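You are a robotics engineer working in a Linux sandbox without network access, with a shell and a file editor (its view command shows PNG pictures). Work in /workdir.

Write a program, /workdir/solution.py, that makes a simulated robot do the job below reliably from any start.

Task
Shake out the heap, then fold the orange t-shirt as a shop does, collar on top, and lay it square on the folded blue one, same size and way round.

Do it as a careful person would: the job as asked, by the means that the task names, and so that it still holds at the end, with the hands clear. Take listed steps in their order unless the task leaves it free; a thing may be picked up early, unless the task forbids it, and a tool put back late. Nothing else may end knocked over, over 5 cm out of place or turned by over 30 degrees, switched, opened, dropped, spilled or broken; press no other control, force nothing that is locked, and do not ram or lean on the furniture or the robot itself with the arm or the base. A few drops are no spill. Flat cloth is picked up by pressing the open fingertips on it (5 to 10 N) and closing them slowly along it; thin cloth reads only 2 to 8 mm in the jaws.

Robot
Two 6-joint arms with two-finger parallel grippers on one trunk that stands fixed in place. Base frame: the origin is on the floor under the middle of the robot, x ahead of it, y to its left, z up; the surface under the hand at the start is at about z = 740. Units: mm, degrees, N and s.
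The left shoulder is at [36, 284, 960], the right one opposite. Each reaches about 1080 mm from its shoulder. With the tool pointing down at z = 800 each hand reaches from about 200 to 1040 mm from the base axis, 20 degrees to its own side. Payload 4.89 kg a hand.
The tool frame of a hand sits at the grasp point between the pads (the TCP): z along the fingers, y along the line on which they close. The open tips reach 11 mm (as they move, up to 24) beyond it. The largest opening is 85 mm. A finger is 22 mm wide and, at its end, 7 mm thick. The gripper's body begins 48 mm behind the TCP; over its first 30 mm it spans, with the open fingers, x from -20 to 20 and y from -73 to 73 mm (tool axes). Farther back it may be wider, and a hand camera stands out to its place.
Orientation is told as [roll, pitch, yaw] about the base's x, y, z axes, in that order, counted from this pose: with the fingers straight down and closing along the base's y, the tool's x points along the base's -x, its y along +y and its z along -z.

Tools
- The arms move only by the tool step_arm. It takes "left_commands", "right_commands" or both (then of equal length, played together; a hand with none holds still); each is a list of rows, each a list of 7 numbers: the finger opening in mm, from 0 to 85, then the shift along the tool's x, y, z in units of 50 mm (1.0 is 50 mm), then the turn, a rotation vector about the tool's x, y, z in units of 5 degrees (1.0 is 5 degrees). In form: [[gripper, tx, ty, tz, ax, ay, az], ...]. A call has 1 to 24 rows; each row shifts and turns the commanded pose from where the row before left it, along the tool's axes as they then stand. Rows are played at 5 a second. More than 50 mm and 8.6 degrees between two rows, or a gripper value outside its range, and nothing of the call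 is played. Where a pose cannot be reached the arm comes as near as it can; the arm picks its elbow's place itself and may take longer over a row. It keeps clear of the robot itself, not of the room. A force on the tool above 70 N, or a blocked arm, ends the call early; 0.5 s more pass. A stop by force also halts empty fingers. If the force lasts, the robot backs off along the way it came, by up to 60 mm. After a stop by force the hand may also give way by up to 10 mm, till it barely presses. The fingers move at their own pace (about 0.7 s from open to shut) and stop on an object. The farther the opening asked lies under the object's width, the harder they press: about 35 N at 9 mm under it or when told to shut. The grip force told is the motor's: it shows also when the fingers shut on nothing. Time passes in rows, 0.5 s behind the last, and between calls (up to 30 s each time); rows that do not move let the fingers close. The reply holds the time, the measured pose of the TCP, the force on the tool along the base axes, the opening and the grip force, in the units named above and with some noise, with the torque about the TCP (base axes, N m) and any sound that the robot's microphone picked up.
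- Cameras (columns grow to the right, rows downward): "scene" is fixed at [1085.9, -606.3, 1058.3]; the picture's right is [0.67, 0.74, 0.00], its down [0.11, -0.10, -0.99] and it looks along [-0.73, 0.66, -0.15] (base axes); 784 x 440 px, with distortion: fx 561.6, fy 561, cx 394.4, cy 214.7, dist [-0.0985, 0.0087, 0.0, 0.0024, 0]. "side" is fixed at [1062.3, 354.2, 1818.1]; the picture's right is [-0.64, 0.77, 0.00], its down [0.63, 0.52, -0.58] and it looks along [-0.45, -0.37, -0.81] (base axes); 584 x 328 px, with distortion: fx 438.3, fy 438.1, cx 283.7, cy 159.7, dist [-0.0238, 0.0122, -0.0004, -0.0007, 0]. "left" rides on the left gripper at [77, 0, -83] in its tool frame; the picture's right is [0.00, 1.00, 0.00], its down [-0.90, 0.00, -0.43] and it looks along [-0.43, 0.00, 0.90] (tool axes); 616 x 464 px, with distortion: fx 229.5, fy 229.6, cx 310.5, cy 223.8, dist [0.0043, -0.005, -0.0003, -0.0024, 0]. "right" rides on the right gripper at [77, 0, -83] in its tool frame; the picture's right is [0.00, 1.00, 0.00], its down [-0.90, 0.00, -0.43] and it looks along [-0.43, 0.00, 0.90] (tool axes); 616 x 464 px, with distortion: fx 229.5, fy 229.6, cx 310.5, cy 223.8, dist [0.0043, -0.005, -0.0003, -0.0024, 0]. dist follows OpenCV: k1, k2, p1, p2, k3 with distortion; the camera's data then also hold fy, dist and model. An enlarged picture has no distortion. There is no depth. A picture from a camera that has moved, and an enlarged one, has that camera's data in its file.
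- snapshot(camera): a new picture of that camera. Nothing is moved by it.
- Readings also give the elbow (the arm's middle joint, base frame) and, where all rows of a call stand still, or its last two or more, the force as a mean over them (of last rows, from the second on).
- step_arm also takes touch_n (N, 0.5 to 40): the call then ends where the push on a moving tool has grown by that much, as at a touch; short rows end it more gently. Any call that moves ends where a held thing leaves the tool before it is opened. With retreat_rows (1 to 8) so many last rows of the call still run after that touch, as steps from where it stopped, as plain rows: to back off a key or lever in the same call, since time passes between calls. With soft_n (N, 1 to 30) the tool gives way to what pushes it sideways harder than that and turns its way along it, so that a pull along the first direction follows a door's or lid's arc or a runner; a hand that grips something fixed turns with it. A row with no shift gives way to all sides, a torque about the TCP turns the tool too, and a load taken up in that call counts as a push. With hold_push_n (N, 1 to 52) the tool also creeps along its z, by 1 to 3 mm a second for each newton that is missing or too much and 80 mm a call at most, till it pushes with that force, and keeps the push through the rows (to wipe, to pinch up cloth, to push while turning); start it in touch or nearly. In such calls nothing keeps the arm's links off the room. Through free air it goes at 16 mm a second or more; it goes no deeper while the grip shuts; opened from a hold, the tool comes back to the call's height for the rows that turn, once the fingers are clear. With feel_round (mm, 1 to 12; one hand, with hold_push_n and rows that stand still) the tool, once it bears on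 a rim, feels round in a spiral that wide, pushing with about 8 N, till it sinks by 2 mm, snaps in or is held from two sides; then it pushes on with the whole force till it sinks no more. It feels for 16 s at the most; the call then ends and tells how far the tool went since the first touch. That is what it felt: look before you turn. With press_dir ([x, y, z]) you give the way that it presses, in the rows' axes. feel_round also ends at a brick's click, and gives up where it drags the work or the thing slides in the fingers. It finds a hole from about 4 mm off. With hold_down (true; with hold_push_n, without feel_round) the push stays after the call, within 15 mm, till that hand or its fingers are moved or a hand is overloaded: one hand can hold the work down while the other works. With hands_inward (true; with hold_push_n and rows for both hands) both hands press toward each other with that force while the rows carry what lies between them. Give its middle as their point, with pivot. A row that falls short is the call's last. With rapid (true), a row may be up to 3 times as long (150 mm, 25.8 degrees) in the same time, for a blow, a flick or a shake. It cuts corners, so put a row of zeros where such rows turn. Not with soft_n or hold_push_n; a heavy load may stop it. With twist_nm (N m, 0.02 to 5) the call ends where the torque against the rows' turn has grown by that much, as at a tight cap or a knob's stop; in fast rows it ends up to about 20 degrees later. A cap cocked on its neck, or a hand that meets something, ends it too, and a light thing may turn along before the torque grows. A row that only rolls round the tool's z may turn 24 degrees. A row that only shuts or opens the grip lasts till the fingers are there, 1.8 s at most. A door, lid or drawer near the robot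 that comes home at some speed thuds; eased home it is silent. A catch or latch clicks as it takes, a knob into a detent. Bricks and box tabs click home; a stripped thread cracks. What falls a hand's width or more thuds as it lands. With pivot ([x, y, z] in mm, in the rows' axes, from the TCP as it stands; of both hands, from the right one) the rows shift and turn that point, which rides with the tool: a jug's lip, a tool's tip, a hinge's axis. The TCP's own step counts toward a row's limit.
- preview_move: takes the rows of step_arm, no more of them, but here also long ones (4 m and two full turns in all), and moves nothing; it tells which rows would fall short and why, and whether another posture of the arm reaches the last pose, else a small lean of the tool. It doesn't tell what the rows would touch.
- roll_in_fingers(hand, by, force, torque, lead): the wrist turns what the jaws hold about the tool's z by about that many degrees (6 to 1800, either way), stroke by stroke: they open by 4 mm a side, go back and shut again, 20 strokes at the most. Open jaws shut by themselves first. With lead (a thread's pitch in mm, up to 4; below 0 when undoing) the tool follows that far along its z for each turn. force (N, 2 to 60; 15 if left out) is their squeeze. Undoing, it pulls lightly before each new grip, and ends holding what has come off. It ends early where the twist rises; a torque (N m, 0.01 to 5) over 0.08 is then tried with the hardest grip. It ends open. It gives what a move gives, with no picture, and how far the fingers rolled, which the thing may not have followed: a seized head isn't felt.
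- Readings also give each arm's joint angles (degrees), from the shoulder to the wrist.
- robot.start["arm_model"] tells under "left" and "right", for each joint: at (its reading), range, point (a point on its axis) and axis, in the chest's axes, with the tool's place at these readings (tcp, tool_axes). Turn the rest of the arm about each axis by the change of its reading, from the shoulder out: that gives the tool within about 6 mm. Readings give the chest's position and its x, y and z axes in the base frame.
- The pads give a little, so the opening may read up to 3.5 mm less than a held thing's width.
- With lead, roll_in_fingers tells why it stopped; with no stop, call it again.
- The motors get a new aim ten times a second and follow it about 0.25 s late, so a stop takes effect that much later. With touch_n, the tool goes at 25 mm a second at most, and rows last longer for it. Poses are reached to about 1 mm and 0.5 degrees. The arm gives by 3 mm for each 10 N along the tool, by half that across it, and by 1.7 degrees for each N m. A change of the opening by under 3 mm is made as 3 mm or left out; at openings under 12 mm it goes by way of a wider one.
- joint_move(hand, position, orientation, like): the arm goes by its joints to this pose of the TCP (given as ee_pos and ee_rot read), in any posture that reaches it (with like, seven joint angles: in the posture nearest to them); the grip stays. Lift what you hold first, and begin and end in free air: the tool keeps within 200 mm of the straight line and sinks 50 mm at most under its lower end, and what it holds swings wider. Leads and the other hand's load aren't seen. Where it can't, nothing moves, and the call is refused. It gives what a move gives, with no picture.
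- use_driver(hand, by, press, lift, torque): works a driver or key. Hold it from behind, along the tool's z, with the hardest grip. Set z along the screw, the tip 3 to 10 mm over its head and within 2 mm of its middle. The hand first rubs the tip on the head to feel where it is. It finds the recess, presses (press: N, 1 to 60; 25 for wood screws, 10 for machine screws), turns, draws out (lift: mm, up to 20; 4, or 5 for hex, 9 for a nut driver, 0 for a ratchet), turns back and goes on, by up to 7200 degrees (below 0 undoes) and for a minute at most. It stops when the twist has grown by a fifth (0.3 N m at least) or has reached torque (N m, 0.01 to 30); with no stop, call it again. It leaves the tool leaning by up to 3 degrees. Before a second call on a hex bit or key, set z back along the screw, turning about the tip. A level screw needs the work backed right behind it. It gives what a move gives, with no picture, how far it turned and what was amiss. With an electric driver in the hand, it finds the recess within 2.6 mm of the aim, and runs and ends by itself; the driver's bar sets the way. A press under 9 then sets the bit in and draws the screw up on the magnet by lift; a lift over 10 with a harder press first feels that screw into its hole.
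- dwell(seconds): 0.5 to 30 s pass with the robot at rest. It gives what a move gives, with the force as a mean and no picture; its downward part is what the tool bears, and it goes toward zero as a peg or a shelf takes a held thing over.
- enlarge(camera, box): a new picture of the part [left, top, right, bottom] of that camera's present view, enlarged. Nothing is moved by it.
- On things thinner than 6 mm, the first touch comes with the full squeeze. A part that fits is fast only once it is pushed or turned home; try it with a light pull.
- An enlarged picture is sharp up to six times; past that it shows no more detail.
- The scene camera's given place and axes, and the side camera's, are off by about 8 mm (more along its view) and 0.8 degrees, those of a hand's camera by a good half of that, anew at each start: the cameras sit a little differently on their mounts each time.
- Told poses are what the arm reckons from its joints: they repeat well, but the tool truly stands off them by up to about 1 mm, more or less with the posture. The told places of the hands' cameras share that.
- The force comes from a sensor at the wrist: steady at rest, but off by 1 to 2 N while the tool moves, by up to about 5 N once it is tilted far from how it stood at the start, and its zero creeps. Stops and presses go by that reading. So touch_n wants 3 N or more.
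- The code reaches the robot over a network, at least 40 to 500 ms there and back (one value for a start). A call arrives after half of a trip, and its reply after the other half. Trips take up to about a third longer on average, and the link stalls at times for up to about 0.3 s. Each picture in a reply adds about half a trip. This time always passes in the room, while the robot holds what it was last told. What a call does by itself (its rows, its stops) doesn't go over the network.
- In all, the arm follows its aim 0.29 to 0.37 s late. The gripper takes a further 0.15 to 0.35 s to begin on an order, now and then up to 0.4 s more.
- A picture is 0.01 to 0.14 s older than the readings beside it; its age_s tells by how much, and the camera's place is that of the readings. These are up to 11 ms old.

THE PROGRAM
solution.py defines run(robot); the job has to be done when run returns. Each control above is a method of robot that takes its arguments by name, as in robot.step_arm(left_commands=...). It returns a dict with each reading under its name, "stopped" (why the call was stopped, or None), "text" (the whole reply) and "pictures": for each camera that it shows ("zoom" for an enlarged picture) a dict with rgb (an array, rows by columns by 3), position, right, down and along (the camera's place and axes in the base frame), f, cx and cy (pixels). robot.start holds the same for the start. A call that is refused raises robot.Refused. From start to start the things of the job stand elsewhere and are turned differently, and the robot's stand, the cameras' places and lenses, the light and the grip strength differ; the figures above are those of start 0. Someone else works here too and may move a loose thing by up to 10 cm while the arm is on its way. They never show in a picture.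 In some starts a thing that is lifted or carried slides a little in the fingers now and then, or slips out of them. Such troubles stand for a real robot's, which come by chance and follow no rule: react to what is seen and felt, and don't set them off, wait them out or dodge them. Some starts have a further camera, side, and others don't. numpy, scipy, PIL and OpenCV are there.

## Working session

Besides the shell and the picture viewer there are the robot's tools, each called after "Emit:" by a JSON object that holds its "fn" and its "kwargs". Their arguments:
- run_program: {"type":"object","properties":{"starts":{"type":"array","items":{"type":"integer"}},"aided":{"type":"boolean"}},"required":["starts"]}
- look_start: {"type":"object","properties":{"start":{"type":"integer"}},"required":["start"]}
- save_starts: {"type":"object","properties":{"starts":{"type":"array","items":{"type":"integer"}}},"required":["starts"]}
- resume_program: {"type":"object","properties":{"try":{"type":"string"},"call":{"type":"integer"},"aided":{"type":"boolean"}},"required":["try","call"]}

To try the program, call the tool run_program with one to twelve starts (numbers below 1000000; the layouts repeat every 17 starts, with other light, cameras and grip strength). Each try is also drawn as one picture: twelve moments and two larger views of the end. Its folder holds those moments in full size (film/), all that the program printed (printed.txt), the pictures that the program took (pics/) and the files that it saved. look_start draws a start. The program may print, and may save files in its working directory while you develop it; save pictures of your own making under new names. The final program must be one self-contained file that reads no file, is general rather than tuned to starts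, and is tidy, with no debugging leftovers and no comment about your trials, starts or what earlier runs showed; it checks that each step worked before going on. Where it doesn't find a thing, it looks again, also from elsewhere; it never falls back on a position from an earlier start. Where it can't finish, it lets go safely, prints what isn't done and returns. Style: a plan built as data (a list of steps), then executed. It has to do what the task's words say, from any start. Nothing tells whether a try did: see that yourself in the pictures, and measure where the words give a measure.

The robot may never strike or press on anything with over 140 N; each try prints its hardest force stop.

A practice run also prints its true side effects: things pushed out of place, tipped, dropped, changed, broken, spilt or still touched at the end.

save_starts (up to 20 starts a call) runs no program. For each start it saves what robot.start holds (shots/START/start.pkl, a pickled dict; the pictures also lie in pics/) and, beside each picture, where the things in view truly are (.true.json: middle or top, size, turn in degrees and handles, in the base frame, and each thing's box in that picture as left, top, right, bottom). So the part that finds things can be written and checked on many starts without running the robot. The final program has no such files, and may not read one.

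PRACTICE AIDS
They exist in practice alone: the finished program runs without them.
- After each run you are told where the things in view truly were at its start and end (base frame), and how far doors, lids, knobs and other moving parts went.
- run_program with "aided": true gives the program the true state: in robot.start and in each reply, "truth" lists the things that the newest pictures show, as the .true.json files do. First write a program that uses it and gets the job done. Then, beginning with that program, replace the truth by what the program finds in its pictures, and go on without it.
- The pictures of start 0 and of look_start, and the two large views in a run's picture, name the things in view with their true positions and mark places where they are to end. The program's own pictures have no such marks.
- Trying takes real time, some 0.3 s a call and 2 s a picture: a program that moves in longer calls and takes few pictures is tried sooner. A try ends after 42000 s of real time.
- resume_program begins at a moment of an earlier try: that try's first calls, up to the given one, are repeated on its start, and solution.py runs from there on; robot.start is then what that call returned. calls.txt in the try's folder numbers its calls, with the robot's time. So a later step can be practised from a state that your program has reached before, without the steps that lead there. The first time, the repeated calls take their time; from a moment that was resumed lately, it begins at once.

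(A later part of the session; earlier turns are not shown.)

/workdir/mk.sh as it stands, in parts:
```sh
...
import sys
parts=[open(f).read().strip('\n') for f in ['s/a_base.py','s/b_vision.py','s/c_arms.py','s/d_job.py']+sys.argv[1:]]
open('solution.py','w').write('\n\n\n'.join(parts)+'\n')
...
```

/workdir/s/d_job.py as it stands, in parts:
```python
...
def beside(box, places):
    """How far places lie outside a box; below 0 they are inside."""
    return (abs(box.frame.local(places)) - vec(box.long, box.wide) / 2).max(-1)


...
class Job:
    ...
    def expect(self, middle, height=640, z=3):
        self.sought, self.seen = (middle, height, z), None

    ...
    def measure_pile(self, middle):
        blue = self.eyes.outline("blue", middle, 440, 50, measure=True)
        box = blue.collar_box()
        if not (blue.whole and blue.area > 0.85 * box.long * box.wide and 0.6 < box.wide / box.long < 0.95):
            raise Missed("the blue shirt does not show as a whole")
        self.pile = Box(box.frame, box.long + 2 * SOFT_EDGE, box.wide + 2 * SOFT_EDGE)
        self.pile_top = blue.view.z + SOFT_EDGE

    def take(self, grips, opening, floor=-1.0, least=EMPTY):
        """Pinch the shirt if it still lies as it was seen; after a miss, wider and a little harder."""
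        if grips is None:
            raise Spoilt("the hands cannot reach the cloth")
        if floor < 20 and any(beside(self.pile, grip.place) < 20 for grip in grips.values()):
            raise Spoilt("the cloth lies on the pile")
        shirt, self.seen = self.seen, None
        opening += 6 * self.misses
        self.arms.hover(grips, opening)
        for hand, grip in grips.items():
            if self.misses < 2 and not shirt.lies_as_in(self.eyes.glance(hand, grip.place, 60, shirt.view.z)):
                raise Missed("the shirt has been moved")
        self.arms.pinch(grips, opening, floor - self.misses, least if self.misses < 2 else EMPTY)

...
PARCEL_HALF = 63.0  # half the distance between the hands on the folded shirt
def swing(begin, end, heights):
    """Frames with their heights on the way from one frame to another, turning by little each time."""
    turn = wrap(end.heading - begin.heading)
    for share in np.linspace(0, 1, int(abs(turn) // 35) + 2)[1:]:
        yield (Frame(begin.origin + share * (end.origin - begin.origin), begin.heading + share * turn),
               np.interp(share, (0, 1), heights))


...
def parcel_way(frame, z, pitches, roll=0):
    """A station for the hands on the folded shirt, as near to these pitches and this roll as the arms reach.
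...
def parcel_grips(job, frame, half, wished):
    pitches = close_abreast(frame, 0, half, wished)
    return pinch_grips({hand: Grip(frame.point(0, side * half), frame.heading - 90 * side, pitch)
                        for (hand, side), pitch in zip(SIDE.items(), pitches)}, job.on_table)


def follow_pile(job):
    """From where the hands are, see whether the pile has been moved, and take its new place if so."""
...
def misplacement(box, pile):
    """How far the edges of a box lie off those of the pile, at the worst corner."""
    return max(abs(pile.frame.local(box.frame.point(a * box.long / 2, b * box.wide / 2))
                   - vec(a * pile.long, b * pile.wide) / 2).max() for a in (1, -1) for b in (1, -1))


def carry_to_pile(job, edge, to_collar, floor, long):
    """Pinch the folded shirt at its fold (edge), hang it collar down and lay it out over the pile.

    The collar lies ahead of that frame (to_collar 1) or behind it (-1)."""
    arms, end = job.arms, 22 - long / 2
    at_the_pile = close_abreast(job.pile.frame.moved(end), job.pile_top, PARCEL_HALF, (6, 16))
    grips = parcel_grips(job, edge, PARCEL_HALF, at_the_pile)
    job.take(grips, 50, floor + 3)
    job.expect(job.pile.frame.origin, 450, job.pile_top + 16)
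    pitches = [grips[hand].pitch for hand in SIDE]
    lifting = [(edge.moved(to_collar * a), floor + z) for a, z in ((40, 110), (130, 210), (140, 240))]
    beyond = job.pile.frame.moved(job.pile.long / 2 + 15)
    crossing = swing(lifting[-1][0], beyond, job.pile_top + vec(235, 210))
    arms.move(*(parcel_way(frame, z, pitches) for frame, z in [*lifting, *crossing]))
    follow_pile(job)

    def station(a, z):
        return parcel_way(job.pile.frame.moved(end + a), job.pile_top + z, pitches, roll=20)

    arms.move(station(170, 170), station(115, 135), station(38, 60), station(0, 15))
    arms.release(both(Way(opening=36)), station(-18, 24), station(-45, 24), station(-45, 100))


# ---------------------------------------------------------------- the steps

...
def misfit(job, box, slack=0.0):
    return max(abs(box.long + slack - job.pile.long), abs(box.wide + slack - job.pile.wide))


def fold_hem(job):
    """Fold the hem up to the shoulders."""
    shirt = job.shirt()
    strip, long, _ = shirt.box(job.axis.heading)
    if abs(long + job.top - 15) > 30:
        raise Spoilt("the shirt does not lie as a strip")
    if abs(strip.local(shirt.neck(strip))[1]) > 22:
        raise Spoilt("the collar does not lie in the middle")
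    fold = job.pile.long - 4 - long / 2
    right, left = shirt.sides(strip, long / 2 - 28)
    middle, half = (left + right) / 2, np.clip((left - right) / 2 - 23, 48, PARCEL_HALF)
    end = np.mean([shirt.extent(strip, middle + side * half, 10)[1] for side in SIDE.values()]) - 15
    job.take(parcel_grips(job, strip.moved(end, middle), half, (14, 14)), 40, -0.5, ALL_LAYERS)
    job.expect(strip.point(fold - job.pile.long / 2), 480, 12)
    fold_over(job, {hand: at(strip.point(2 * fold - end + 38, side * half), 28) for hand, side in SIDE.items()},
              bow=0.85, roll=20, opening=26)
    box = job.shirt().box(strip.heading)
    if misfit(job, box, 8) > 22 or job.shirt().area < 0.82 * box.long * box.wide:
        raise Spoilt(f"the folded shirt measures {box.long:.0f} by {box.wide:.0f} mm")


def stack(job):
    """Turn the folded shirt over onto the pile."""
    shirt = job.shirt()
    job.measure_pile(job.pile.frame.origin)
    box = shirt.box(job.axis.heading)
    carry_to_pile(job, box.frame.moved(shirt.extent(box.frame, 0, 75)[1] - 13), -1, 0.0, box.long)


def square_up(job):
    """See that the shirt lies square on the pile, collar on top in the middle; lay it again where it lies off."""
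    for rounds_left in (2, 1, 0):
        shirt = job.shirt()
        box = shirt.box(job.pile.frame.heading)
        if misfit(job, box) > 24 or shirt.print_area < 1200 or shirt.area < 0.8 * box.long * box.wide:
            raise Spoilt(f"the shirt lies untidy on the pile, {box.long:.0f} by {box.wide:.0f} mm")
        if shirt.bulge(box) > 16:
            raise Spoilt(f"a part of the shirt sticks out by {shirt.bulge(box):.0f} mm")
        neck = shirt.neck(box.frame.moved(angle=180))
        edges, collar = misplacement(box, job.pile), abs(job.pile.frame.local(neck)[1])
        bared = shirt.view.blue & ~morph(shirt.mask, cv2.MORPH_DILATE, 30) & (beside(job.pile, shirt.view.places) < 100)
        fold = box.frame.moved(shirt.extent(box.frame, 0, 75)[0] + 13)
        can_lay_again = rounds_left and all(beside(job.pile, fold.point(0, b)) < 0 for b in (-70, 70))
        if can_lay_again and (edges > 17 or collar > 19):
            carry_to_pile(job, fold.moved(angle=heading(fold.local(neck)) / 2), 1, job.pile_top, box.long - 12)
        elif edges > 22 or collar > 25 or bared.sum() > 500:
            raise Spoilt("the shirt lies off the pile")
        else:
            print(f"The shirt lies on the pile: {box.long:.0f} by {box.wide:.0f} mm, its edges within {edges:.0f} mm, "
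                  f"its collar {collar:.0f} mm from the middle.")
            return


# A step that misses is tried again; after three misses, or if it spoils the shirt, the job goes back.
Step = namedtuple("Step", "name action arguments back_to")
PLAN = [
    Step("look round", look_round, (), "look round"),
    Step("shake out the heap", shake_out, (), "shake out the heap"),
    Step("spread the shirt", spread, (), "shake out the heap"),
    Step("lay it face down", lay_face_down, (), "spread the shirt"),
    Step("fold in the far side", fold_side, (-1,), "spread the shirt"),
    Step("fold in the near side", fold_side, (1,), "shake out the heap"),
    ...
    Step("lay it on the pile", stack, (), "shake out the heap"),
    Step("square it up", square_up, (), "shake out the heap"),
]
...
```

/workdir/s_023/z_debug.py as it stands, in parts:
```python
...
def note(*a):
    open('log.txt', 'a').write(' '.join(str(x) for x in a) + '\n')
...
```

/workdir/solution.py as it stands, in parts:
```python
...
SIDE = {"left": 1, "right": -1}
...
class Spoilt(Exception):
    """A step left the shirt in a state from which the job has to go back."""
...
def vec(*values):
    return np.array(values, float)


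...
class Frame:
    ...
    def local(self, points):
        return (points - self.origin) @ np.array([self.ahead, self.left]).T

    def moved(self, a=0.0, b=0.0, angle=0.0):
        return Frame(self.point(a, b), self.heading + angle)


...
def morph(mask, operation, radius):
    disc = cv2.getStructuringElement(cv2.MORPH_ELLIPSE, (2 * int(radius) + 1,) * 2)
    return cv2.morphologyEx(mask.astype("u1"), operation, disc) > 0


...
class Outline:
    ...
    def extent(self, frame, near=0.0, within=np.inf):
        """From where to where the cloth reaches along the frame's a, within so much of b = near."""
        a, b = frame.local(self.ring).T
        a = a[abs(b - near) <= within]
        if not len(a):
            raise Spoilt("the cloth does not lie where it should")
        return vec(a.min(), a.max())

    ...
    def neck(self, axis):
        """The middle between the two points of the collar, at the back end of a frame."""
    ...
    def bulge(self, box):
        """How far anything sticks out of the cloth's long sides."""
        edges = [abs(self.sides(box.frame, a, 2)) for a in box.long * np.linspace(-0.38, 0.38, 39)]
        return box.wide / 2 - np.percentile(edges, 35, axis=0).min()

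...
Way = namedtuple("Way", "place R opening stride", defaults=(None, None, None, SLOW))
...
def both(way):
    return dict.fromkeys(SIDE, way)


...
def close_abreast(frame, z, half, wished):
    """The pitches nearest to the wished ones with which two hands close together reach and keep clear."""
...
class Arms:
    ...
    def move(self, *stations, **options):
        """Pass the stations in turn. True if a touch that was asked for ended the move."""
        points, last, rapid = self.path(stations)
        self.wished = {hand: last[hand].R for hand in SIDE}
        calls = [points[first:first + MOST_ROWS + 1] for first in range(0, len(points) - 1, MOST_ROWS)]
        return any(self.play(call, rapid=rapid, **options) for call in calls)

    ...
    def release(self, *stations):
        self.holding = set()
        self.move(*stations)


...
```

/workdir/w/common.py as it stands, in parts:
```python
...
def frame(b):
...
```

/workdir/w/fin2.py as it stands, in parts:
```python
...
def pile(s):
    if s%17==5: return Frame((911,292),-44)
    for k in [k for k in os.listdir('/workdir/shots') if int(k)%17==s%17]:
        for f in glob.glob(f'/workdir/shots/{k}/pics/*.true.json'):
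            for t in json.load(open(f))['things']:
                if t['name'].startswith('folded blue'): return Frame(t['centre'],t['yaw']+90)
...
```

```bash
cd /workdir && cp -r s s_025 && python - <<'E'
exec(open('w/ed.py').read())
s=open('s/d_job.py').read()
i=s.index('def carry_to_pile('); j=s.index('# ---------------------------------------------------------------- the steps')
s=s[:i]+s[j:]
i=s.index('def stack(job):'); j=s.index('# A step that misses is tried again')
s=s[:i]+'''def stack(job):
    """Pinch the folded shirt at its fold, hang it collar down and lay it out over the pile, face up."""
    arms, shirt = job.arms, job.shirt()
    job.measure_pile(job.pile.frame.origin)
    box = shirt.box(job.axis.heading)
    fold, end = box.frame.moved(shirt.extent(box.frame, 0, 75)[1] - 13), 22 - box.long / 2
    at_the_pile = close_abreast(job.pile.frame.moved(end), job.pile_top, PARCEL_HALF, (6, 16))
    grips = parcel_grips(job, fold, PARCEL_HALF, at_the_pile)
    job.take(grips, 50, 3)
    job.expect(job.pile.frame.origin, 450, job.pile_top + 16)
    pitches = [grips[hand].pitch for hand in SIDE]
    lifting = [(fold.moved(-a), z) for a, z in ((40, 110), (130, 210), (140, 240))]
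    beyond = job.pile.frame.moved(job.pile.long / 2 + 15)
    crossing = swing(lifting[-1][0], beyond, job.pile_top + vec(235, 210))
    arms.move(*(parcel_way(frame, z, pitches) for frame, z in [*lifting, *crossing]))
    follow_pile(job)

    def station(a, z):
        return parcel_way(job.pile.frame.moved(end + a), job.pile_top + z, pitches, roll=20)

    arms.move(station(170, 170), station(115, 135), station(38, 60), station(0, 15))
    arms.release(both(Way(opening=36)), station(-18, 24), station(-45, 24), station(-45, 100))


def check_pile(job):
    """See that the shirt lies square on the pile, with its collar on top in the middle."""
    shirt = job.shirt()
    box = shirt.box(job.pile.frame.heading)
    if misfit(job, box) > 24 or shirt.print_area < 1200 or shirt.area < 0.8 * box.long * box.wide:
        raise Spoilt(f"the shirt lies untidy on the pile, {box.long:.0f} by {box.wide:.0f} mm")
    if shirt.bulge(box) > 16:
        raise Spoilt(f"a part of the shirt sticks out by {shirt.bulge(box):.0f} mm")
    edges = misplacement(box, job.pile)
    bared = shirt.view.blue & ~morph(shirt.mask, cv2.MORPH_DILATE, 30) & (beside(job.pile, shirt.view.places) < 100)
    if edges > 22 or bared.sum() > 500:
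        raise Spoilt("the shirt lies off the pile")
    collar = abs(job.pile.frame.local(shirt.neck(box.frame.moved(angle=180)))[1])
    if collar > 23:
        raise Spoilt(f"the collar lies {collar:.0f} mm from the middle of the pile")
    print(f"The shirt lies on the pile: {box.long:.0f} by {box.wide:.0f} mm, its edges within {edges:.0f} mm, "
          f"its collar {collar:.0f} mm from the middle.")


'''+s[j:]
for a,b in [('Step("square it up", square_up, ()','Step("check the pile", check_pile, ()'),
            ('if floor < 20 and any(beside(self.pile','if any(beside(self.pile'),
            ('if abs(strip.local(shirt.neck(strip))[1]) > 22:','if abs(strip.local(shirt.neck(strip))[1]) > 18:')]:
    assert s.count(a)==1,a; s=s.replace(a,b)
open('s/d_job.py','w').write(s)
E
sed -i "s/square it up/check the pile/g" w/fin.py w/neck.py
cat > s/x5.py <<'E'
DONE = []
def _fail_once(step):
    def action(job, *a):
        step.action(job, *a)
        if not DONE: DONE.append(1); note('  INJECT'); raise Spoilt('injected')
    return step._replace(action=action)
PLAN[-1] = _fail_once(PLAN[-1])
MOST_SETBACKS = 10
E
./mk.sh s/z_debug.py s/x5.py && python -m pyflakes solution.py; python -c "import ast;ast.parse(open('solution.py').read())"; diff s_023/d_job.py s/d_job.py | head -150
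```

```text
94c94
<         if floor < 20 and any(beside(self.pile, grip.place) < 20 for grip in grips.values()):
---
>         if any(beside(self.pile, grip.place) < 20 for grip in grips.values()):
290,312d289
< def carry_to_pile(job, edge, to_collar, floor, long):
<     """Pinch the folded shirt at its fold (edge), hang it collar down and lay it out over the pile.
< 
<     The collar lies ahead of that frame (to_collar 1) or behind it (-1)."""
<     arms, end = job.arms, 22 - long / 2
<     at_the_pile = close_abreast(job.pile.frame.moved(end), job.pile_top, PARCEL_HALF, (6, 16))
<     grips = parcel_grips(job, edge, PARCEL_HALF, at_the_pile)
<     job.take(grips, 50, floor + 3)
<     job.expect(job.pile.frame.origin, 450, job.pile_top + 16)
<     pitches = [grips[hand].pitch for hand in SIDE]
<     lifting = [(edge.moved(to_collar * a), floor + z) for a, z in ((40, 110), (130, 210), (140, 240))]
<     beyond = job.pile.frame.moved(job.pile.long / 2 + 15)
<     crossing = swing(lifting[-1][0], beyond, job.pile_top + vec(235, 210))
<     arms.move(*(parcel_way(frame, z, pitches) for frame, z in [*lifting, *crossing]))
<     follow_pile(job)
< 
<     def station(a, z):
<         return parcel_way(job.pile.frame.moved(end + a), job.pile_top + z, pitches, roll=20)
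< 
<     arms.move(station(170, 170), station(115, 135), station(38, 60), station(0, 15))
<     arms.release(both(Way(opening=36)), station(-18, 24), station(-45, 24), station(-45, 100))
< 
< 
456c433
<     if abs(strip.local(shirt.neck(strip))[1]) > 22:
---
>     if abs(strip.local(shirt.neck(strip))[1]) > 18:
472,473c449,450
<     """Turn the folded shirt over onto the pile."""
<     shirt = job.shirt()
---
>     """Pinch the folded shirt at its fold, hang it collar down and lay it out over the pile, face up."""
>     arms, shirt = job.arms, job.shirt()
476c453,463
<     carry_to_pile(job, box.frame.moved(shirt.extent(box.frame, 0, 75)[1] - 13), -1, 0.0, box.long)
---
>     fold, end = box.frame.moved(shirt.extent(box.frame, 0, 75)[1] - 13), 22 - box.long / 2
>     at_the_pile = close_abreast(job.pile.frame.moved(end), job.pile_top, PARCEL_HALF, (6, 16))
>     grips = parcel_grips(job, fold, PARCEL_HALF, at_the_pile)
>     job.take(grips, 50, 3)
>     job.expect(job.pile.frame.origin, 450, job.pile_top + 16)
>     pitches = [grips[hand].pitch for hand in SIDE]
>     lifting = [(fold.moved(-a), z) for a, z in ((40, 110), (130, 210), (140, 240))]
>     beyond = job.pile.frame.moved(job.pile.long / 2 + 15)
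>     crossing = swing(lifting[-1][0], beyond, job.pile_top + vec(235, 210))
>     arms.move(*(parcel_way(frame, z, pitches) for frame, z in [*lifting, *crossing]))
>     follow_pile(job)
477a465,466
>     def station(a, z):
>         return parcel_way(job.pile.frame.moved(end + a), job.pile_top + z, pitches, roll=20)
479,497c468,488
< def square_up(job):
<     """See that the shirt lies square on the pile, collar on top; lay it again where it lies off."""
<     for rounds_left in (2, 1, 0):
<         shirt = job.shirt()
<         box = shirt.box(job.pile.frame.heading)
<         off = misplacement(box, job.pile)
<         bared = shirt.view.blue & ~morph(shirt.mask, cv2.MORPH_DILATE, 30) & (beside(job.pile, shirt.view.places) < 100)
<         if misfit(job, box) > 24 or shirt.print_area < 1200 or shirt.area < 0.8 * box.long * box.wide:
<             raise Spoilt(f"the shirt lies untidy on the pile, {box.long:.0f} by {box.wide:.0f} mm")
<         if shirt.bulge(box) > 16:
<             raise Spoilt(f"a part of the shirt sticks out by {shirt.bulge(box):.0f} mm")
<         edge = box.frame.moved(shirt.extent(box.frame, 0, 75)[0] + 13)
<         if off > 17 and rounds_left and all(beside(job.pile, edge.point(0, b)) < 0 for b in (-70, 70)):
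<             carry_to_pile(job, edge, 1, job.pile_top, box.long - 12)
<         elif off > 22 or bared.sum() > 500:
<             raise Spoilt("the shirt lies off the pile")
<         else:
<             print(f"The shirt lies on the pile: {box.long:.0f} by {box.wide:.0f} mm, its edges within {off:.0f} mm.")
<             return
---
>     arms.move(station(170, 170), station(115, 135), station(38, 60), station(0, 15))
>     arms.release(both(Way(opening=36)), station(-18, 24), station(-45, 24), station(-45, 100))
> 
> 
> def check_pile(job):
>     """See that the shirt lies square on the pile, with its collar on top in the middle."""
>     shirt = job.shirt()
>     box = shirt.box(job.pile.frame.heading)
>     if misfit(job, box) > 24 or shirt.print_area < 1200 or shirt.area < 0.8 * box.long * box.wide:
>         raise Spoilt(f"the shirt lies untidy on the pile, {box.long:.0f} by {box.wide:.0f} mm")
>     if shirt.bulge(box) > 16:
>         raise Spoilt(f"a part of the shirt sticks out by {shirt.bulge(box):.0f} mm")
>     edges = misplacement(box, job.pile)
>     bared = shirt.view.blue & ~morph(shirt.mask, cv2.MORPH_DILATE, 30) & (beside(job.pile, shirt.view.places) < 100)
>     if edges > 22 or bared.sum() > 500:
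>         raise Spoilt("the shirt lies off the pile")
>     collar = abs(job.pile.frame.local(shirt.neck(box.frame.moved(angle=180)))[1])
>     if collar > 23:
>         raise Spoilt(f"the collar lies {collar:.0f} mm from the middle of the pile")
>     print(f"The shirt lies on the pile: {box.long:.0f} by {box.wide:.0f} mm, its edges within {edges:.0f} mm, "
>           f"its collar {collar:.0f} mm from the middle.")
511c502
<     Step("square it up", square_up, (), "shake out the heap"),
---
>     Step("check the pile", check_pile, (), "shake out the heap"),
python3.13: No module named pyflakes
```

Emit:
{"fn": "run_program", "kwargs": {"starts": [16,15,10,5,13,7], "aided": true}}

```text
start 16: the program ran to its end; ended at 521 s after 251 calls; force stops 0; side effects: none; picture: runs/026_start16/film.png
truly, at the start (base frame, mm): orange t-shirt middle [790.0, 21.0, 772.0], its own corners (two of the hem, then the upper outer ends) [[728.0, 70.0, 741.0], [787.0, 28.0, 741.0], [761.0, -86.0, 741.0], [800.0, 115.0, 741.0]], the middle of its top edge [837.0, -52.0, 745.0], 21% lying open; folded blue t-shirt middle [877.0, 389.0, 779.0], turned -134.0 degrees; folded white t-shirt middle [887.0, 385.0, 758.0], turned -136.0 degrees; wicker mat middle [884.0, 389.0, 744.0], turned -135.0 degrees
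truly, at the end (base frame, mm): orange t-shirt middle [662.0, 36.0, 746.0], its own corners (two of the hem, then the upper outer ends) [[768.0, 138.0, 742.0], [917.0, 25.0, 751.0], [685.0, -210.0, 750.0], [557.0, 103.0, 741.0]], the middle of its top edge [488.0, -51.0, 742.0], 84% lying open
truly, parts that move: odds and ends drawer slides from 0 (shut) to 435 (open) mm: 0 at the start, 0 to 0 on the way, 0 at the end; coffee mill crank turns from 0 (shut) to 360 (open) degrees: -0 at the start, -0 to -0 on the way, -0 at the end; grounds drawer slides from 0 (shut) to 85 (open) mm: 0 at the start, 0 to 0 on the way, 0 at the end
shake out the heap: the hem does not show yet
shake out the heap: the hem does not show yet
shake out the heap: the hem does not show yet
spread the shirt: the shirt does not lie flat
spread the shirt: the hem does not show
lay it face down: the shirt lay face up and has been turned over
spread the shirt: the hem does not show
The shirt lies on the pile: 235 by 194 mm, its edges within 13 mm, its collar 9 mm from the middle.
check the pile: injected
spread the shirt: the shirt does not lie flat
lay it face down: the shirt lay face up and has been turned over
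spread the shirt: the hem does not show
Not done: shake out the heap, spread the shirt, lay it face down, fold in the far side, fold in the near side, fold up the hem, lay it on the pile, check the pile

start 15: the program ran to its end; ended at 475 s after 244 calls; force stops 0; side effects: none; picture: runs/026_start15/film.png
truly, at the start (base frame, mm): orange t-shirt middle [688.0, -353.0, 772.0], its own corners (two of the hem, then the upper outer ends) [[611.0, -372.0, 741.0], [681.0, -351.0, 741.0], [755.0, -441.0, 741.0], [620.0, -288.0, 741.0]], the middle of its top edge [775.0, -360.0, 745.0], 21% lying open; folded blue t-shirt middle [469.0, -59.0, 779.0], turned -93.0 degrees; folded white t-shirt middle [479.0, -59.0, 758.0], turned -95.0 degrees; wicker mat middle [474.0, -55.0, 744.0], turned -94.0 degrees
truly, at the end (base frame, mm): orange t-shirt middle [611.0, -392.0, 748.0], its own corners (two of the hem, then the upper outer ends) [[742.0, -624.0, 754.0], [791.0, -445.0, 748.0], [571.0, -185.0, 744.0], [686.0, -319.0, 749.0]], the middle of its top edge [437.0, -299.0, 742.0], 53% lying open
truly, parts that move: coffee mill crank turns from 0 (shut) to 360 (open) degrees: -0 at the start, -0 to -0 on the way, -0 at the end; grounds drawer slides from 0 (shut) to 85 (open) mm: 0 at the start, 0 to 0 on the way, 0 at the end; odds and ends drawer slides from 0 (shut) to 435 (open) mm: 0 at the start, 0 to 0 on the way, 0 at the end
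The shirt lies on the pile: 234 by 190 mm, its edges within 7 mm, its collar 1 mm from the middle.
check the pile: injected
spread the shirt: the hands cannot reach the cloth
spread the shirt: the hands cannot reach the cloth
shake out the heap: the hem does not show yet
shake out the heap: the hem does not show yet
shake out the heap: the arms did not get there (stopped in row 9 (left hand): the arm was blocked (arm near the other arm); the commanded pose is now the measured one)
shake out the heap: the arms did not get there (out of reach)
shake out the heap: the hem does not show yet
shake out the heap: the hem does not show yet
shake out the heap: the hem does not show yet
shake out the heap: the hem does not show yet
Not done: shake out the heap, spread the shirt, lay it face down, fold in the far side, fold in the near side, fold up the hem, lay it on the pile, check the pile

start 10: the program ran to its end; ended at 435 s after 220 calls; force stops 0; side effects: none; picture: runs/026_start10/film.png
truly, at the start (base frame, mm): orange t-shirt middle [556.0, -78.0, 772.0], its own corners (two of the hem, then the upper outer ends) [[477.0, -65.0, 741.0], [550.0, -73.0, 741.0], [583.0, -185.0, 741.0], [518.0, 9.0, 741.0]], the middle of its top edge [633.0, -117.0, 745.0], 21% lying open; folded blue t-shirt middle [395.0, 245.0, 779.0], turned -89.0 degrees; folded white t-shirt middle [405.0, 249.0, 758.0], turned -91.0 degrees; wicker mat middle [400.0, 250.0, 744.0], turned -90.0 degrees; coffee mill crank middle [870.0, 496.0, 1023.0], turned to -0.0 degrees (shut 0.0, open 360.0)
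truly, at the end (base frame, mm): orange t-shirt middle [388.0, 241.0, 804.0], its own corners (two of the hem, then the upper outer ends) [[459.0, 330.0, 791.0], [458.0, 212.0, 791.0], [415.0, 207.0, 814.0], [437.0, 221.0, 801.0]], the middle of its top edge [518.0, 240.0, 779.0], 30% lying open
truly, parts that move: coffee mill crank turns from 0 (shut) to 360 (open) degrees: -0 at the start, -0 to -0 on the way, -0 at the end; odds and ends drawer slides from 0 (shut) to 435 (open) mm: 0 at the start, 0 to 0 on the way, 0 at the end; grounds drawer slides from 0 (shut) to 85 (open) mm: 0 at the start, 0 to 0 on the way, 0 at the end
The shirt lies on the pile: 232 by 195 mm, its edges within 13 mm, its collar 13 mm from the middle.
check the pile: injected
shake out the heap: the shirt has been moved
shake out the heap: the shirt has been moved
shake out the heap: the hem does not show yet
shake out the heap: the shirt has been moved
shake out the heap: the shirt has been moved
shake out the heap: the hem does not show yet
fold up the hem: the fingers shut on too little cloth
The shirt lies on the pile: 241 by 202 mm, its edges within 13 mm, its collar 10 mm from the middle.

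start 5: the program ran to its end; ended at 430 s after 204 calls; force stops 0; side effects: none; picture: runs/026_start5/film.png
truly, at the start (base frame, mm): orange t-shirt middle [826.0, -89.0, 772.0], its own corners (two of the hem, then the upper outer ends) [[761.0, -44.0, 741.0], [823.0, -82.0, 741.0], [805.0, -197.0, 741.0], [829.0, 6.0, 741.0]], the middle of its top edge [879.0, -158.0, 745.0], 21% lying open
truly, at the end (base frame, mm): orange t-shirt middle [901.0, 303.0, 805.0], its own corners (two of the hem, then the upper outer ends) [[990.0, 276.0, 812.0], [916.0, 206.0, 805.0], [903.0, 242.0, 803.0], [910.0, 319.0, 803.0]], the middle of its top edge [984.0, 226.0, 792.0], 28% lying open
truly, parts that move: odds and ends drawer slides from 0 (shut) to 435 (open) mm: 0 at the start, 0 to 0 on the way, 0 at the end; coffee mill crank turns from 0 (shut) to 360 (open) degrees: -0 at the start, -0 to -0 on the way, -0 at the end
The shirt lies on the pile: 220 by 202 mm, its edges within 14 mm, its collar 3 mm from the middle.
check the pile: injected
shake out the heap: the hem does not show yet
shake out the heap: the hem does not show yet
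spread the shirt: the shirt does not lie flat
The shirt lies on the pile: 228 by 198 mm, its edges within 11 mm, its collar 3 mm from the middle.

start 13: the program ran to its end; ended at 453 s after 223 calls; force stops 0; side effects: none; picture: runs/026_start13/film.png
truly, at the start (base frame, mm): orange t-shirt middle [679.0, -181.0, 772.0], its own corners (two of the hem, then the upper outer ends) [[602.0, -164.0, 741.0], [674.0, -176.0, 741.0], [700.0, -289.0, 741.0], [647.0, -92.0, 741.0]], the middle of its top edge [754.0, -225.0, 745.0], 20% lying open; folded blue t-shirt middle [536.0, 96.0, 779.0], turned -88.0 degrees; folded white t-shirt middle [547.0, 101.0, 758.0], turned -90.0 degrees; wicker mat middle [541.0, 100.0, 744.0], turned -89.0 degrees
truly, at the end (base frame, mm): orange t-shirt middle [699.0, -249.0, 758.0], its own corners (two of the hem, then the upper outer ends) [[680.0, -189.0, 742.0], [498.0, -406.0, 749.0], [754.0, -204.0, 785.0], [801.0, -123.0, 741.0]], the middle of its top edge [828.0, -223.0, 742.0], 36% lying open
truly, parts that move: coffee mill crank turns from 0 (shut) to 360 (open) degrees: -0 at the start, -0 to -0 on the way, -0 at the end; odds and ends drawer slides from 0 (shut) to 435 (open) mm: 0 at the start, 0 to 0 on the way, 0 at the end; grounds drawer slides from 0 (shut) to 85 (open) mm: 0 at the start, 0 to 0 on the way, 0 at the end
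The shirt lies on the pile: 230 by 199 mm, its edges within 12 mm, its collar 1 mm from the middle.
check the pile: injected
shake out the heap: the hem does not show yet
shake out the heap: the hem does not show yet
shake out the heap: the arms did not get there (stopped in row 9 (left hand): the arm was blocked (arm near the other arm); the commanded pose is now the measured one)
shake out the heap: the arms did not get there (out of reach)
shake out the heap: the arms did not get there (out of reach)
shake out the heap: the fingers shut on too little cloth
shake out the heap: the cloth slipped out of the fingers
spread the shirt: the shirt does not lie flat
lay it face down: the arms did not get there (stopped in row 8 (left hand): the arm was blocked; the commanded pose is now the measured one)
spread the shirt: the hem does not show
Not done: shake out the heap, spread the shirt, lay it face down, fold in the far side, fold in the near side, fold up the hem, lay it on the pile, check the pile

start 7: the program ran to its end; ended at 532 s after 241 calls; force stops 0; side effects: none; picture: runs/026_start7/film.png
truly, at the start (base frame, mm): orange t-shirt middle [768.0, -96.0, 772.0], its own corners (two of the hem, then the upper outer ends) [[712.0, -41.0, 741.0], [766.0, -89.0, 741.0], [728.0, -199.0, 741.0], [788.0, -4.0, 741.0]], the middle of its top edge [808.0, -174.0, 745.0], 21% lying open; folded blue t-shirt middle [837.0, 290.0, 779.0], turned -133.0 degrees; folded white t-shirt middle [848.0, 287.0, 758.0], turned -135.0 degrees; wicker mat middle [844.0, 290.0, 744.0], turned -134.0 degrees
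truly, at the end (base frame, mm): orange t-shirt middle [830.0, 303.0, 804.0], its own corners (two of the hem, then the upper outer ends) [[921.0, 288.0, 815.0], [865.0, 230.0, 798.0], [873.0, 281.0, 807.0], [859.0, 291.0, 800.0]], the middle of its top edge [917.0, 233.0, 791.0], 26% lying open
truly, parts that move: coffee mill crank turns from 0 (shut) to 360 (open) degrees: -0 at the start, -0 to -0 on the way, -0 at the end; odds and ends drawer slides from 0 (shut) to 435 (open) mm: 0 at the start, 0 to 0 on the way, 0 at the end; grounds drawer slides from 0 (shut) to 85 (open) mm: 0 at the start, 0 to 0 on the way, 0 at the end
The shirt lies on the pile: 230 by 198 mm, its edges within 9 mm, its collar 4 mm from the middle.
check the pile: injected
shake out the heap: the hem does not show yet
shake out the heap: the hem does not show yet
spread the shirt: the shirt does not lie flat
spread the shirt: the shirt does not lie flat
spread the shirt: the shirt does not lie flat
The shirt lies on the pile: 225 by 192 mm, its edges within 9 mm, its collar 9 mm from the middle.
```

```bash
cd /workdir && for s in 16 15; do echo "== $s"; grep "^LOOK\|^STEP\|TROUBLE\|  table\|INJECT" runs/026_start$s/log.txt | cut -c1-110; done; python w/looks.py 026 200 0 0 680 16 15 && echo ok
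```

```text
== 16
STEP look round
LOOK 0 blue z 44.0 area 35685 print 0 whole True box [873.6 392. ] -42.9 217x180 {'centre': [877.0, 389.0, 779
  table 740.3150108821188 work [610.   0.] 45 pile [873.57914403 392.00558739] -42.87513576569745 (np.float64(
STEP shake out the heap
LOOK 1 orange z 3.0 area 31610 print 112 whole True box [787.9  16.3] -62.9 234x191 {'centre': [790.0, 21.0, 7
LOOK 2 orange z 3.0 area 105506 print 2244 whole True box [692.7  22.8] -37.4 418x339 {'centre': [702.0, 44.0,
  TROUBLE Spoilt the hem does not show yet
STEP shake out the heap
LOOK 3 orange z 3.0 area 105550 print 2627 whole True box [692.9  22.5] -37.4 419x340 {'centre': [702.0, 44.0,
LOOK 4 orange z 3.0 area 89813 print 3606 whole True box [576.8 -29.2] -41.8 494x292 {'centre': [562.0, -58.0,
  TROUBLE Spoilt the hem does not show yet
STEP shake out the heap
LOOK 5 orange z 3.0 area 89883 print 4187 whole True box [576.7 -29.1] -41.8 494x292 {'centre': [562.0, -58.0,
LOOK 6 orange z 3.0 area 94257 print 4051 whole True box [593.4 -20.8] -44.1 496x315 {'centre': [564.0, -46.0,
  TROUBLE Spoilt the hem does not show yet
STEP shake out the heap
LOOK 7 orange z 3.0 area 94224 print 3960 whole True box [593.2 -20.8] -44.0 496x315 {'centre': [564.0, -46.0,
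LOOK 8 orange z 3.0 area 101650 print 13 whole True box [587.5 -18.9] -44.5 503x301 {'centre': [557.0, -43.0, 
STEP spread the shirt
LOOK 9 orange z 3.0 area 134446 print 5 whole True box [608.3  31.4] 143.4 440x425 {'centre': [628.0, 12.0, 74
  TROUBLE Missed the shirt does not lie flat
STEP spread the shirt
LOOK 10 orange z 3.0 area 134465 print 11 whole True box [612.7  25.8] 138.9 440x411 {'centre': [628.0, 12.0, 
  TROUBLE Spoilt the hem does not show
STEP shake out the heap
LOOK 11 orange z 3.0 area 134476 print 9 whole True box [612.9  25.6] 138.8 440x411 {'centre': [628.0, 12.0, 7
LOOK 12 orange z 3.0 area 84557 print 10 whole True box [560.8 -44. ] 132.7 496x273 {'centre': [554.0, -86.0, 
STEP spread the shirt
LOOK 13 orange z 3.0 area 136642 print 3572 whole True box [605.   31.7] 141.7 455x444 {'centre': [603.0, 6.0,
STEP lay it face down
  TROUBLE Spoilt the shirt lay face up and has been turned over
STEP spread the shirt
LOOK 14 orange z 3.0 area 133654 print 21 whole True box [676.4  30.7] 39.6 456x400 {'centre': [655.0, 35.0, 7
  TROUBLE Spoilt the hem does not show
STEP shake out the heap
LOOK 15 orange z 3.0 area 133629 print 21 whole True box [676.6  30.5] 39.6 456x400 {'centre': [655.0, 35.0, 7
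LOOK 16 orange z 3.0 area 84456 print 1 whole True box [557.  -47.8] -43.0 488x274 {'centre': [524.0, -51.0, 7
STEP spread the shirt
LOOK 17 orange z 3.0 area 135724 print 11 whole True box [612.8   7.1] -43.0 430x431 {'centre': [598.0, 2.0, 7
STEP lay it face down
STEP fold in the far side
LOOK 18 orange z 3.0 area 103350 print 1 whole True box [587.3  44.9] 37.4 443x298 {'centre': [582.0, 22.0, 74
STEP fold in the near side
LOOK 19 orange z 3.0 area 70784 print 0 whole True box [610.3  15.3] -136.8 432x185 {'centre': [598.0, 6.0, 74
STEP fold up the hem
LOOK 20 orange z 12.0 area 36681 print 0 whole True box [540.6 -46.6] -137.0 221x181 {'centre': [547.0, -41.0,
STEP lay it on the pile
LOOK 21 blue z 46.0 area 35323 print 0 whole True box [873.1 392.5] -42.9 215x179 {'centre': [877.0, 389.0, 77
STEP check the pile
LOOK 22 orange z 67.5 area 39804 print 3782 whole True box [873.7 390.2] 132.6 235x194 {'centre': [871.0, 394.
  INJECT
STEP shake out the heap
LOOK 23 orange z 67.5 area 39839 print 3993 whole True box [873.6 390.1] -47.5 235x194 {'centre': [871.0, 394.
LOOK 24 orange z 3.0 area 54137 print 2728 whole True box [577.9  22.7] 54.1 404x173 {'centre': [565.0, 18.0, 
LOOK 25 orange z 3.0 area 103637 print 22 whole True box [589.  -42.7] 136.7 481x284 {'centre': [583.0, -85.0,
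STEP spread the shirt
LOOK 26 orange z 3.0 area 118735 print 3827 whole True box [618.1   5.6] -133.9 415x391 {'centre': [609.0, -2.
  TROUBLE Missed the shirt does not lie flat
STEP spread the shirt
LOOK 27 orange z 3.0 area 118776 print 3920 whole True box [618.4   6. ] -133.9 415x391 {'centre': [609.0, -2.
LOOK 28 orange z 3.0 area 127217 print 4192 whole True box [623.6  21.4] 47.1 424x416 {'centre': [608.0, 12.0,
STEP lay it face down
  TROUBLE Spoilt the shirt lay face up and has been turned over
STEP spread the shirt
LOOK 29 orange z 3.0 area 126830 print 30 whole True box [673.8  29.7] -142.2 424x413 {'centre': [662.0, 36.0,
  TROUBLE Spoilt the hem does not show
== 15
STEP look round
LOOK 0 blue z 42.0 area 36269 print 0 whole True box [466.8 -57.4] -1.4 219x179 {'centre': [469.0, -59.0, 779.
  table 740.4150474362 work [ 700. -330.] 45 pile [466.79381402 -57.41800733] -1.3544429764306187 (np.float64(
STEP shake out the heap
LOOK 1 orange z 3.0 area 29762 print 78 whole True box [ 689.4 -352.2] 142.8 242x165 {'centre': [688.0, -353.0
LOOK 2 orange z 3.0 area 94094 print 78 whole True box [ 663.1 -377.1] 132.3 474x301 {'centre': [626.0, -396.0
STEP spread the shirt
LOOK 3 orange z 3.0 area 139197 print 9 whole True box [ 700.2 -323.1] -44.0 480x428 {'centre': [698.0, -331.0
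STEP lay it face down
STEP fold in the far side
LOOK 4 orange z 3.0 area 117268 print 4 whole True box [ 684.4 -287.2] -147.4 425x347 {'centre': [683.0, -318.
LOOK 5 orange z 3.0 area 110086 print 4 whole True box [ 672.3 -269.9] -138.8 442x347 {'centre': [682.0, -307.
STEP fold in the near side
LOOK 6 orange z 3.0 area 70605 print 0 whole True box [ 713.7 -320.5] -133.7 437x188 {'centre': [707.0, -330.0
STEP fold up the hem
LOOK 7 orange z 12.0 area 37690 print 0 whole True box [ 648.5 -385.3] -135.1 223x185 {'centre': [656.0, -381.
STEP lay it on the pile
LOOK 8 blue z 42.0 area 36259 print 0 whole True box [467.2 -58.2] -1.4 219x179 {'centre': [469.0, -59.0, 779.
STEP check the pile
LOOK 9 orange z 63.5 area 40217 print 4258 whole True box [471.5 -57.5] -0.8 234x190 {'centre': [464.0, -60.0,
  INJECT
STEP shake out the heap
LOOK 10 orange z 63.5 area 40086 print 4120 whole True box [470.6 -58.2] -0.7 234x189 {'centre': [464.0, -60.0
LOOK 11 orange z 3.0 area 39634 print 91 whole True box [ 678.6 -405.9] 89.0 278x208 {'centre': [666.0, -417.0
LOOK 12 orange z 3.0 area 67028 print 3 whole True box [ 736.7 -217.1] -45.1 410x272 {'centre': [733.0, -182.0
STEP spread the shirt
  TROUBLE Spoilt the hands cannot reach the cloth
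STEP shake out the heap
LOOK 13 orange z 3.0 area 67055 print 3 whole True box [ 737.2 -218. ] -44.9 410x272 {'centre': [733.0, -182.0
LOOK 14 orange z 3.0 area 70901 print 2 whole True box [ 745.2 -261.8] -42.2 396x273 {'centre': [725.0, -210.0
STEP spread the shirt
  TROUBLE Spoilt the hands cannot reach the cloth
STEP shake out the heap
LOOK 15 orange z 3.0 area 70838 print 1 whole True box [ 745.7 -262.3] -42.2 396x273 {'centre': [725.0, -210.0
LOOK 16 orange z 3.0 area 130300 print 3493 whole True box [ 728.7 -323.4] 32.7 464x448 {'centre': [731.0, -30
  TROUBLE Spoilt the hem does not show yet
STEP shake out the heap
LOOK 17 orange z 3.0 area 131194 print 3524 whole True box [ 730.8 -323.2] 32.6 466x450 {'centre': [731.0, -30
LOOK 18 orange z 3.0 area 104902 print 4003 whole True box [ 665.2 -368.7] -52.3 468x320 {'centre': [631.0, -3
  TROUBLE Spoilt the hem does not show yet
STEP shake out the heap
LOOK 19 orange z 3.0 area 105055 print 3951 whole True box [ 665.9 -370. ] -52.3 467x320 {'centre': [631.0, -3
  TROUBLE Spoilt the arms did not get there (stopped in row 9 (left hand): the arm was blocked (arm near the o
STEP shake out the heap
LOOK 20 orange z 3.0 area 105158 print 3927 whole True box [ 666.1 -369.4] -52.3 468x320 {'centre': [631.0, -3
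  TROUBLE Spoilt the arms did not get there (out of reach)
STEP shake out the heap
LOOK 21 orange z 3.0 area 104939 print 3989 whole True box [ 665.3 -369.4] -52.3 467x320 {'centre': [631.0, -3
LOOK 22 orange z 3.0 area 99557 print 3995 whole True box [ 660.  -379.2] -53.1 472x318 {'centre': [623.0, -38
  TROUBLE Spoilt the hem does not show yet
STEP shake out the heap
LOOK 23 orange z 3.0 area 99467 print 4026 whole True box [ 659.8 -379.2] -53.1 472x318 {'centre': [623.0, -38
LOOK 24 orange z 3.0 area 77443 print 21 whole True box [ 638.3 -401.3] -49.4 492x225 {'centre': [609.0, -395.
  TROUBLE Spoilt the hem does not show yet
STEP shake out the heap
LOOK 25 orange z 3.0 area 77339 print 17 whole True box [ 636.3 -401.7] -49.4 492x225 {'centre': [609.0, -395.
LOOK 26 orange z 3.0 area 73616 print 12 whole True box [ 633.7 -406.9] -48.8 490x202 {'centre': [611.0, -395.
  TROUBLE Spoilt the hem does not show yet
STEP shake out the heap
LOOK 27 orange z 3.0 area 73758 print 11 whole True box [ 633.6 -405.5] -48.8 490x202 {'centre': [611.0, -395.
LOOK 28 orange z 3.0 area 74681 print 21 whole True box [ 636.3 -399.8] -47.6 486x211 {'centre': [611.0, -392.
  TROUBLE Spoilt the hem does not show yet
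ok
```

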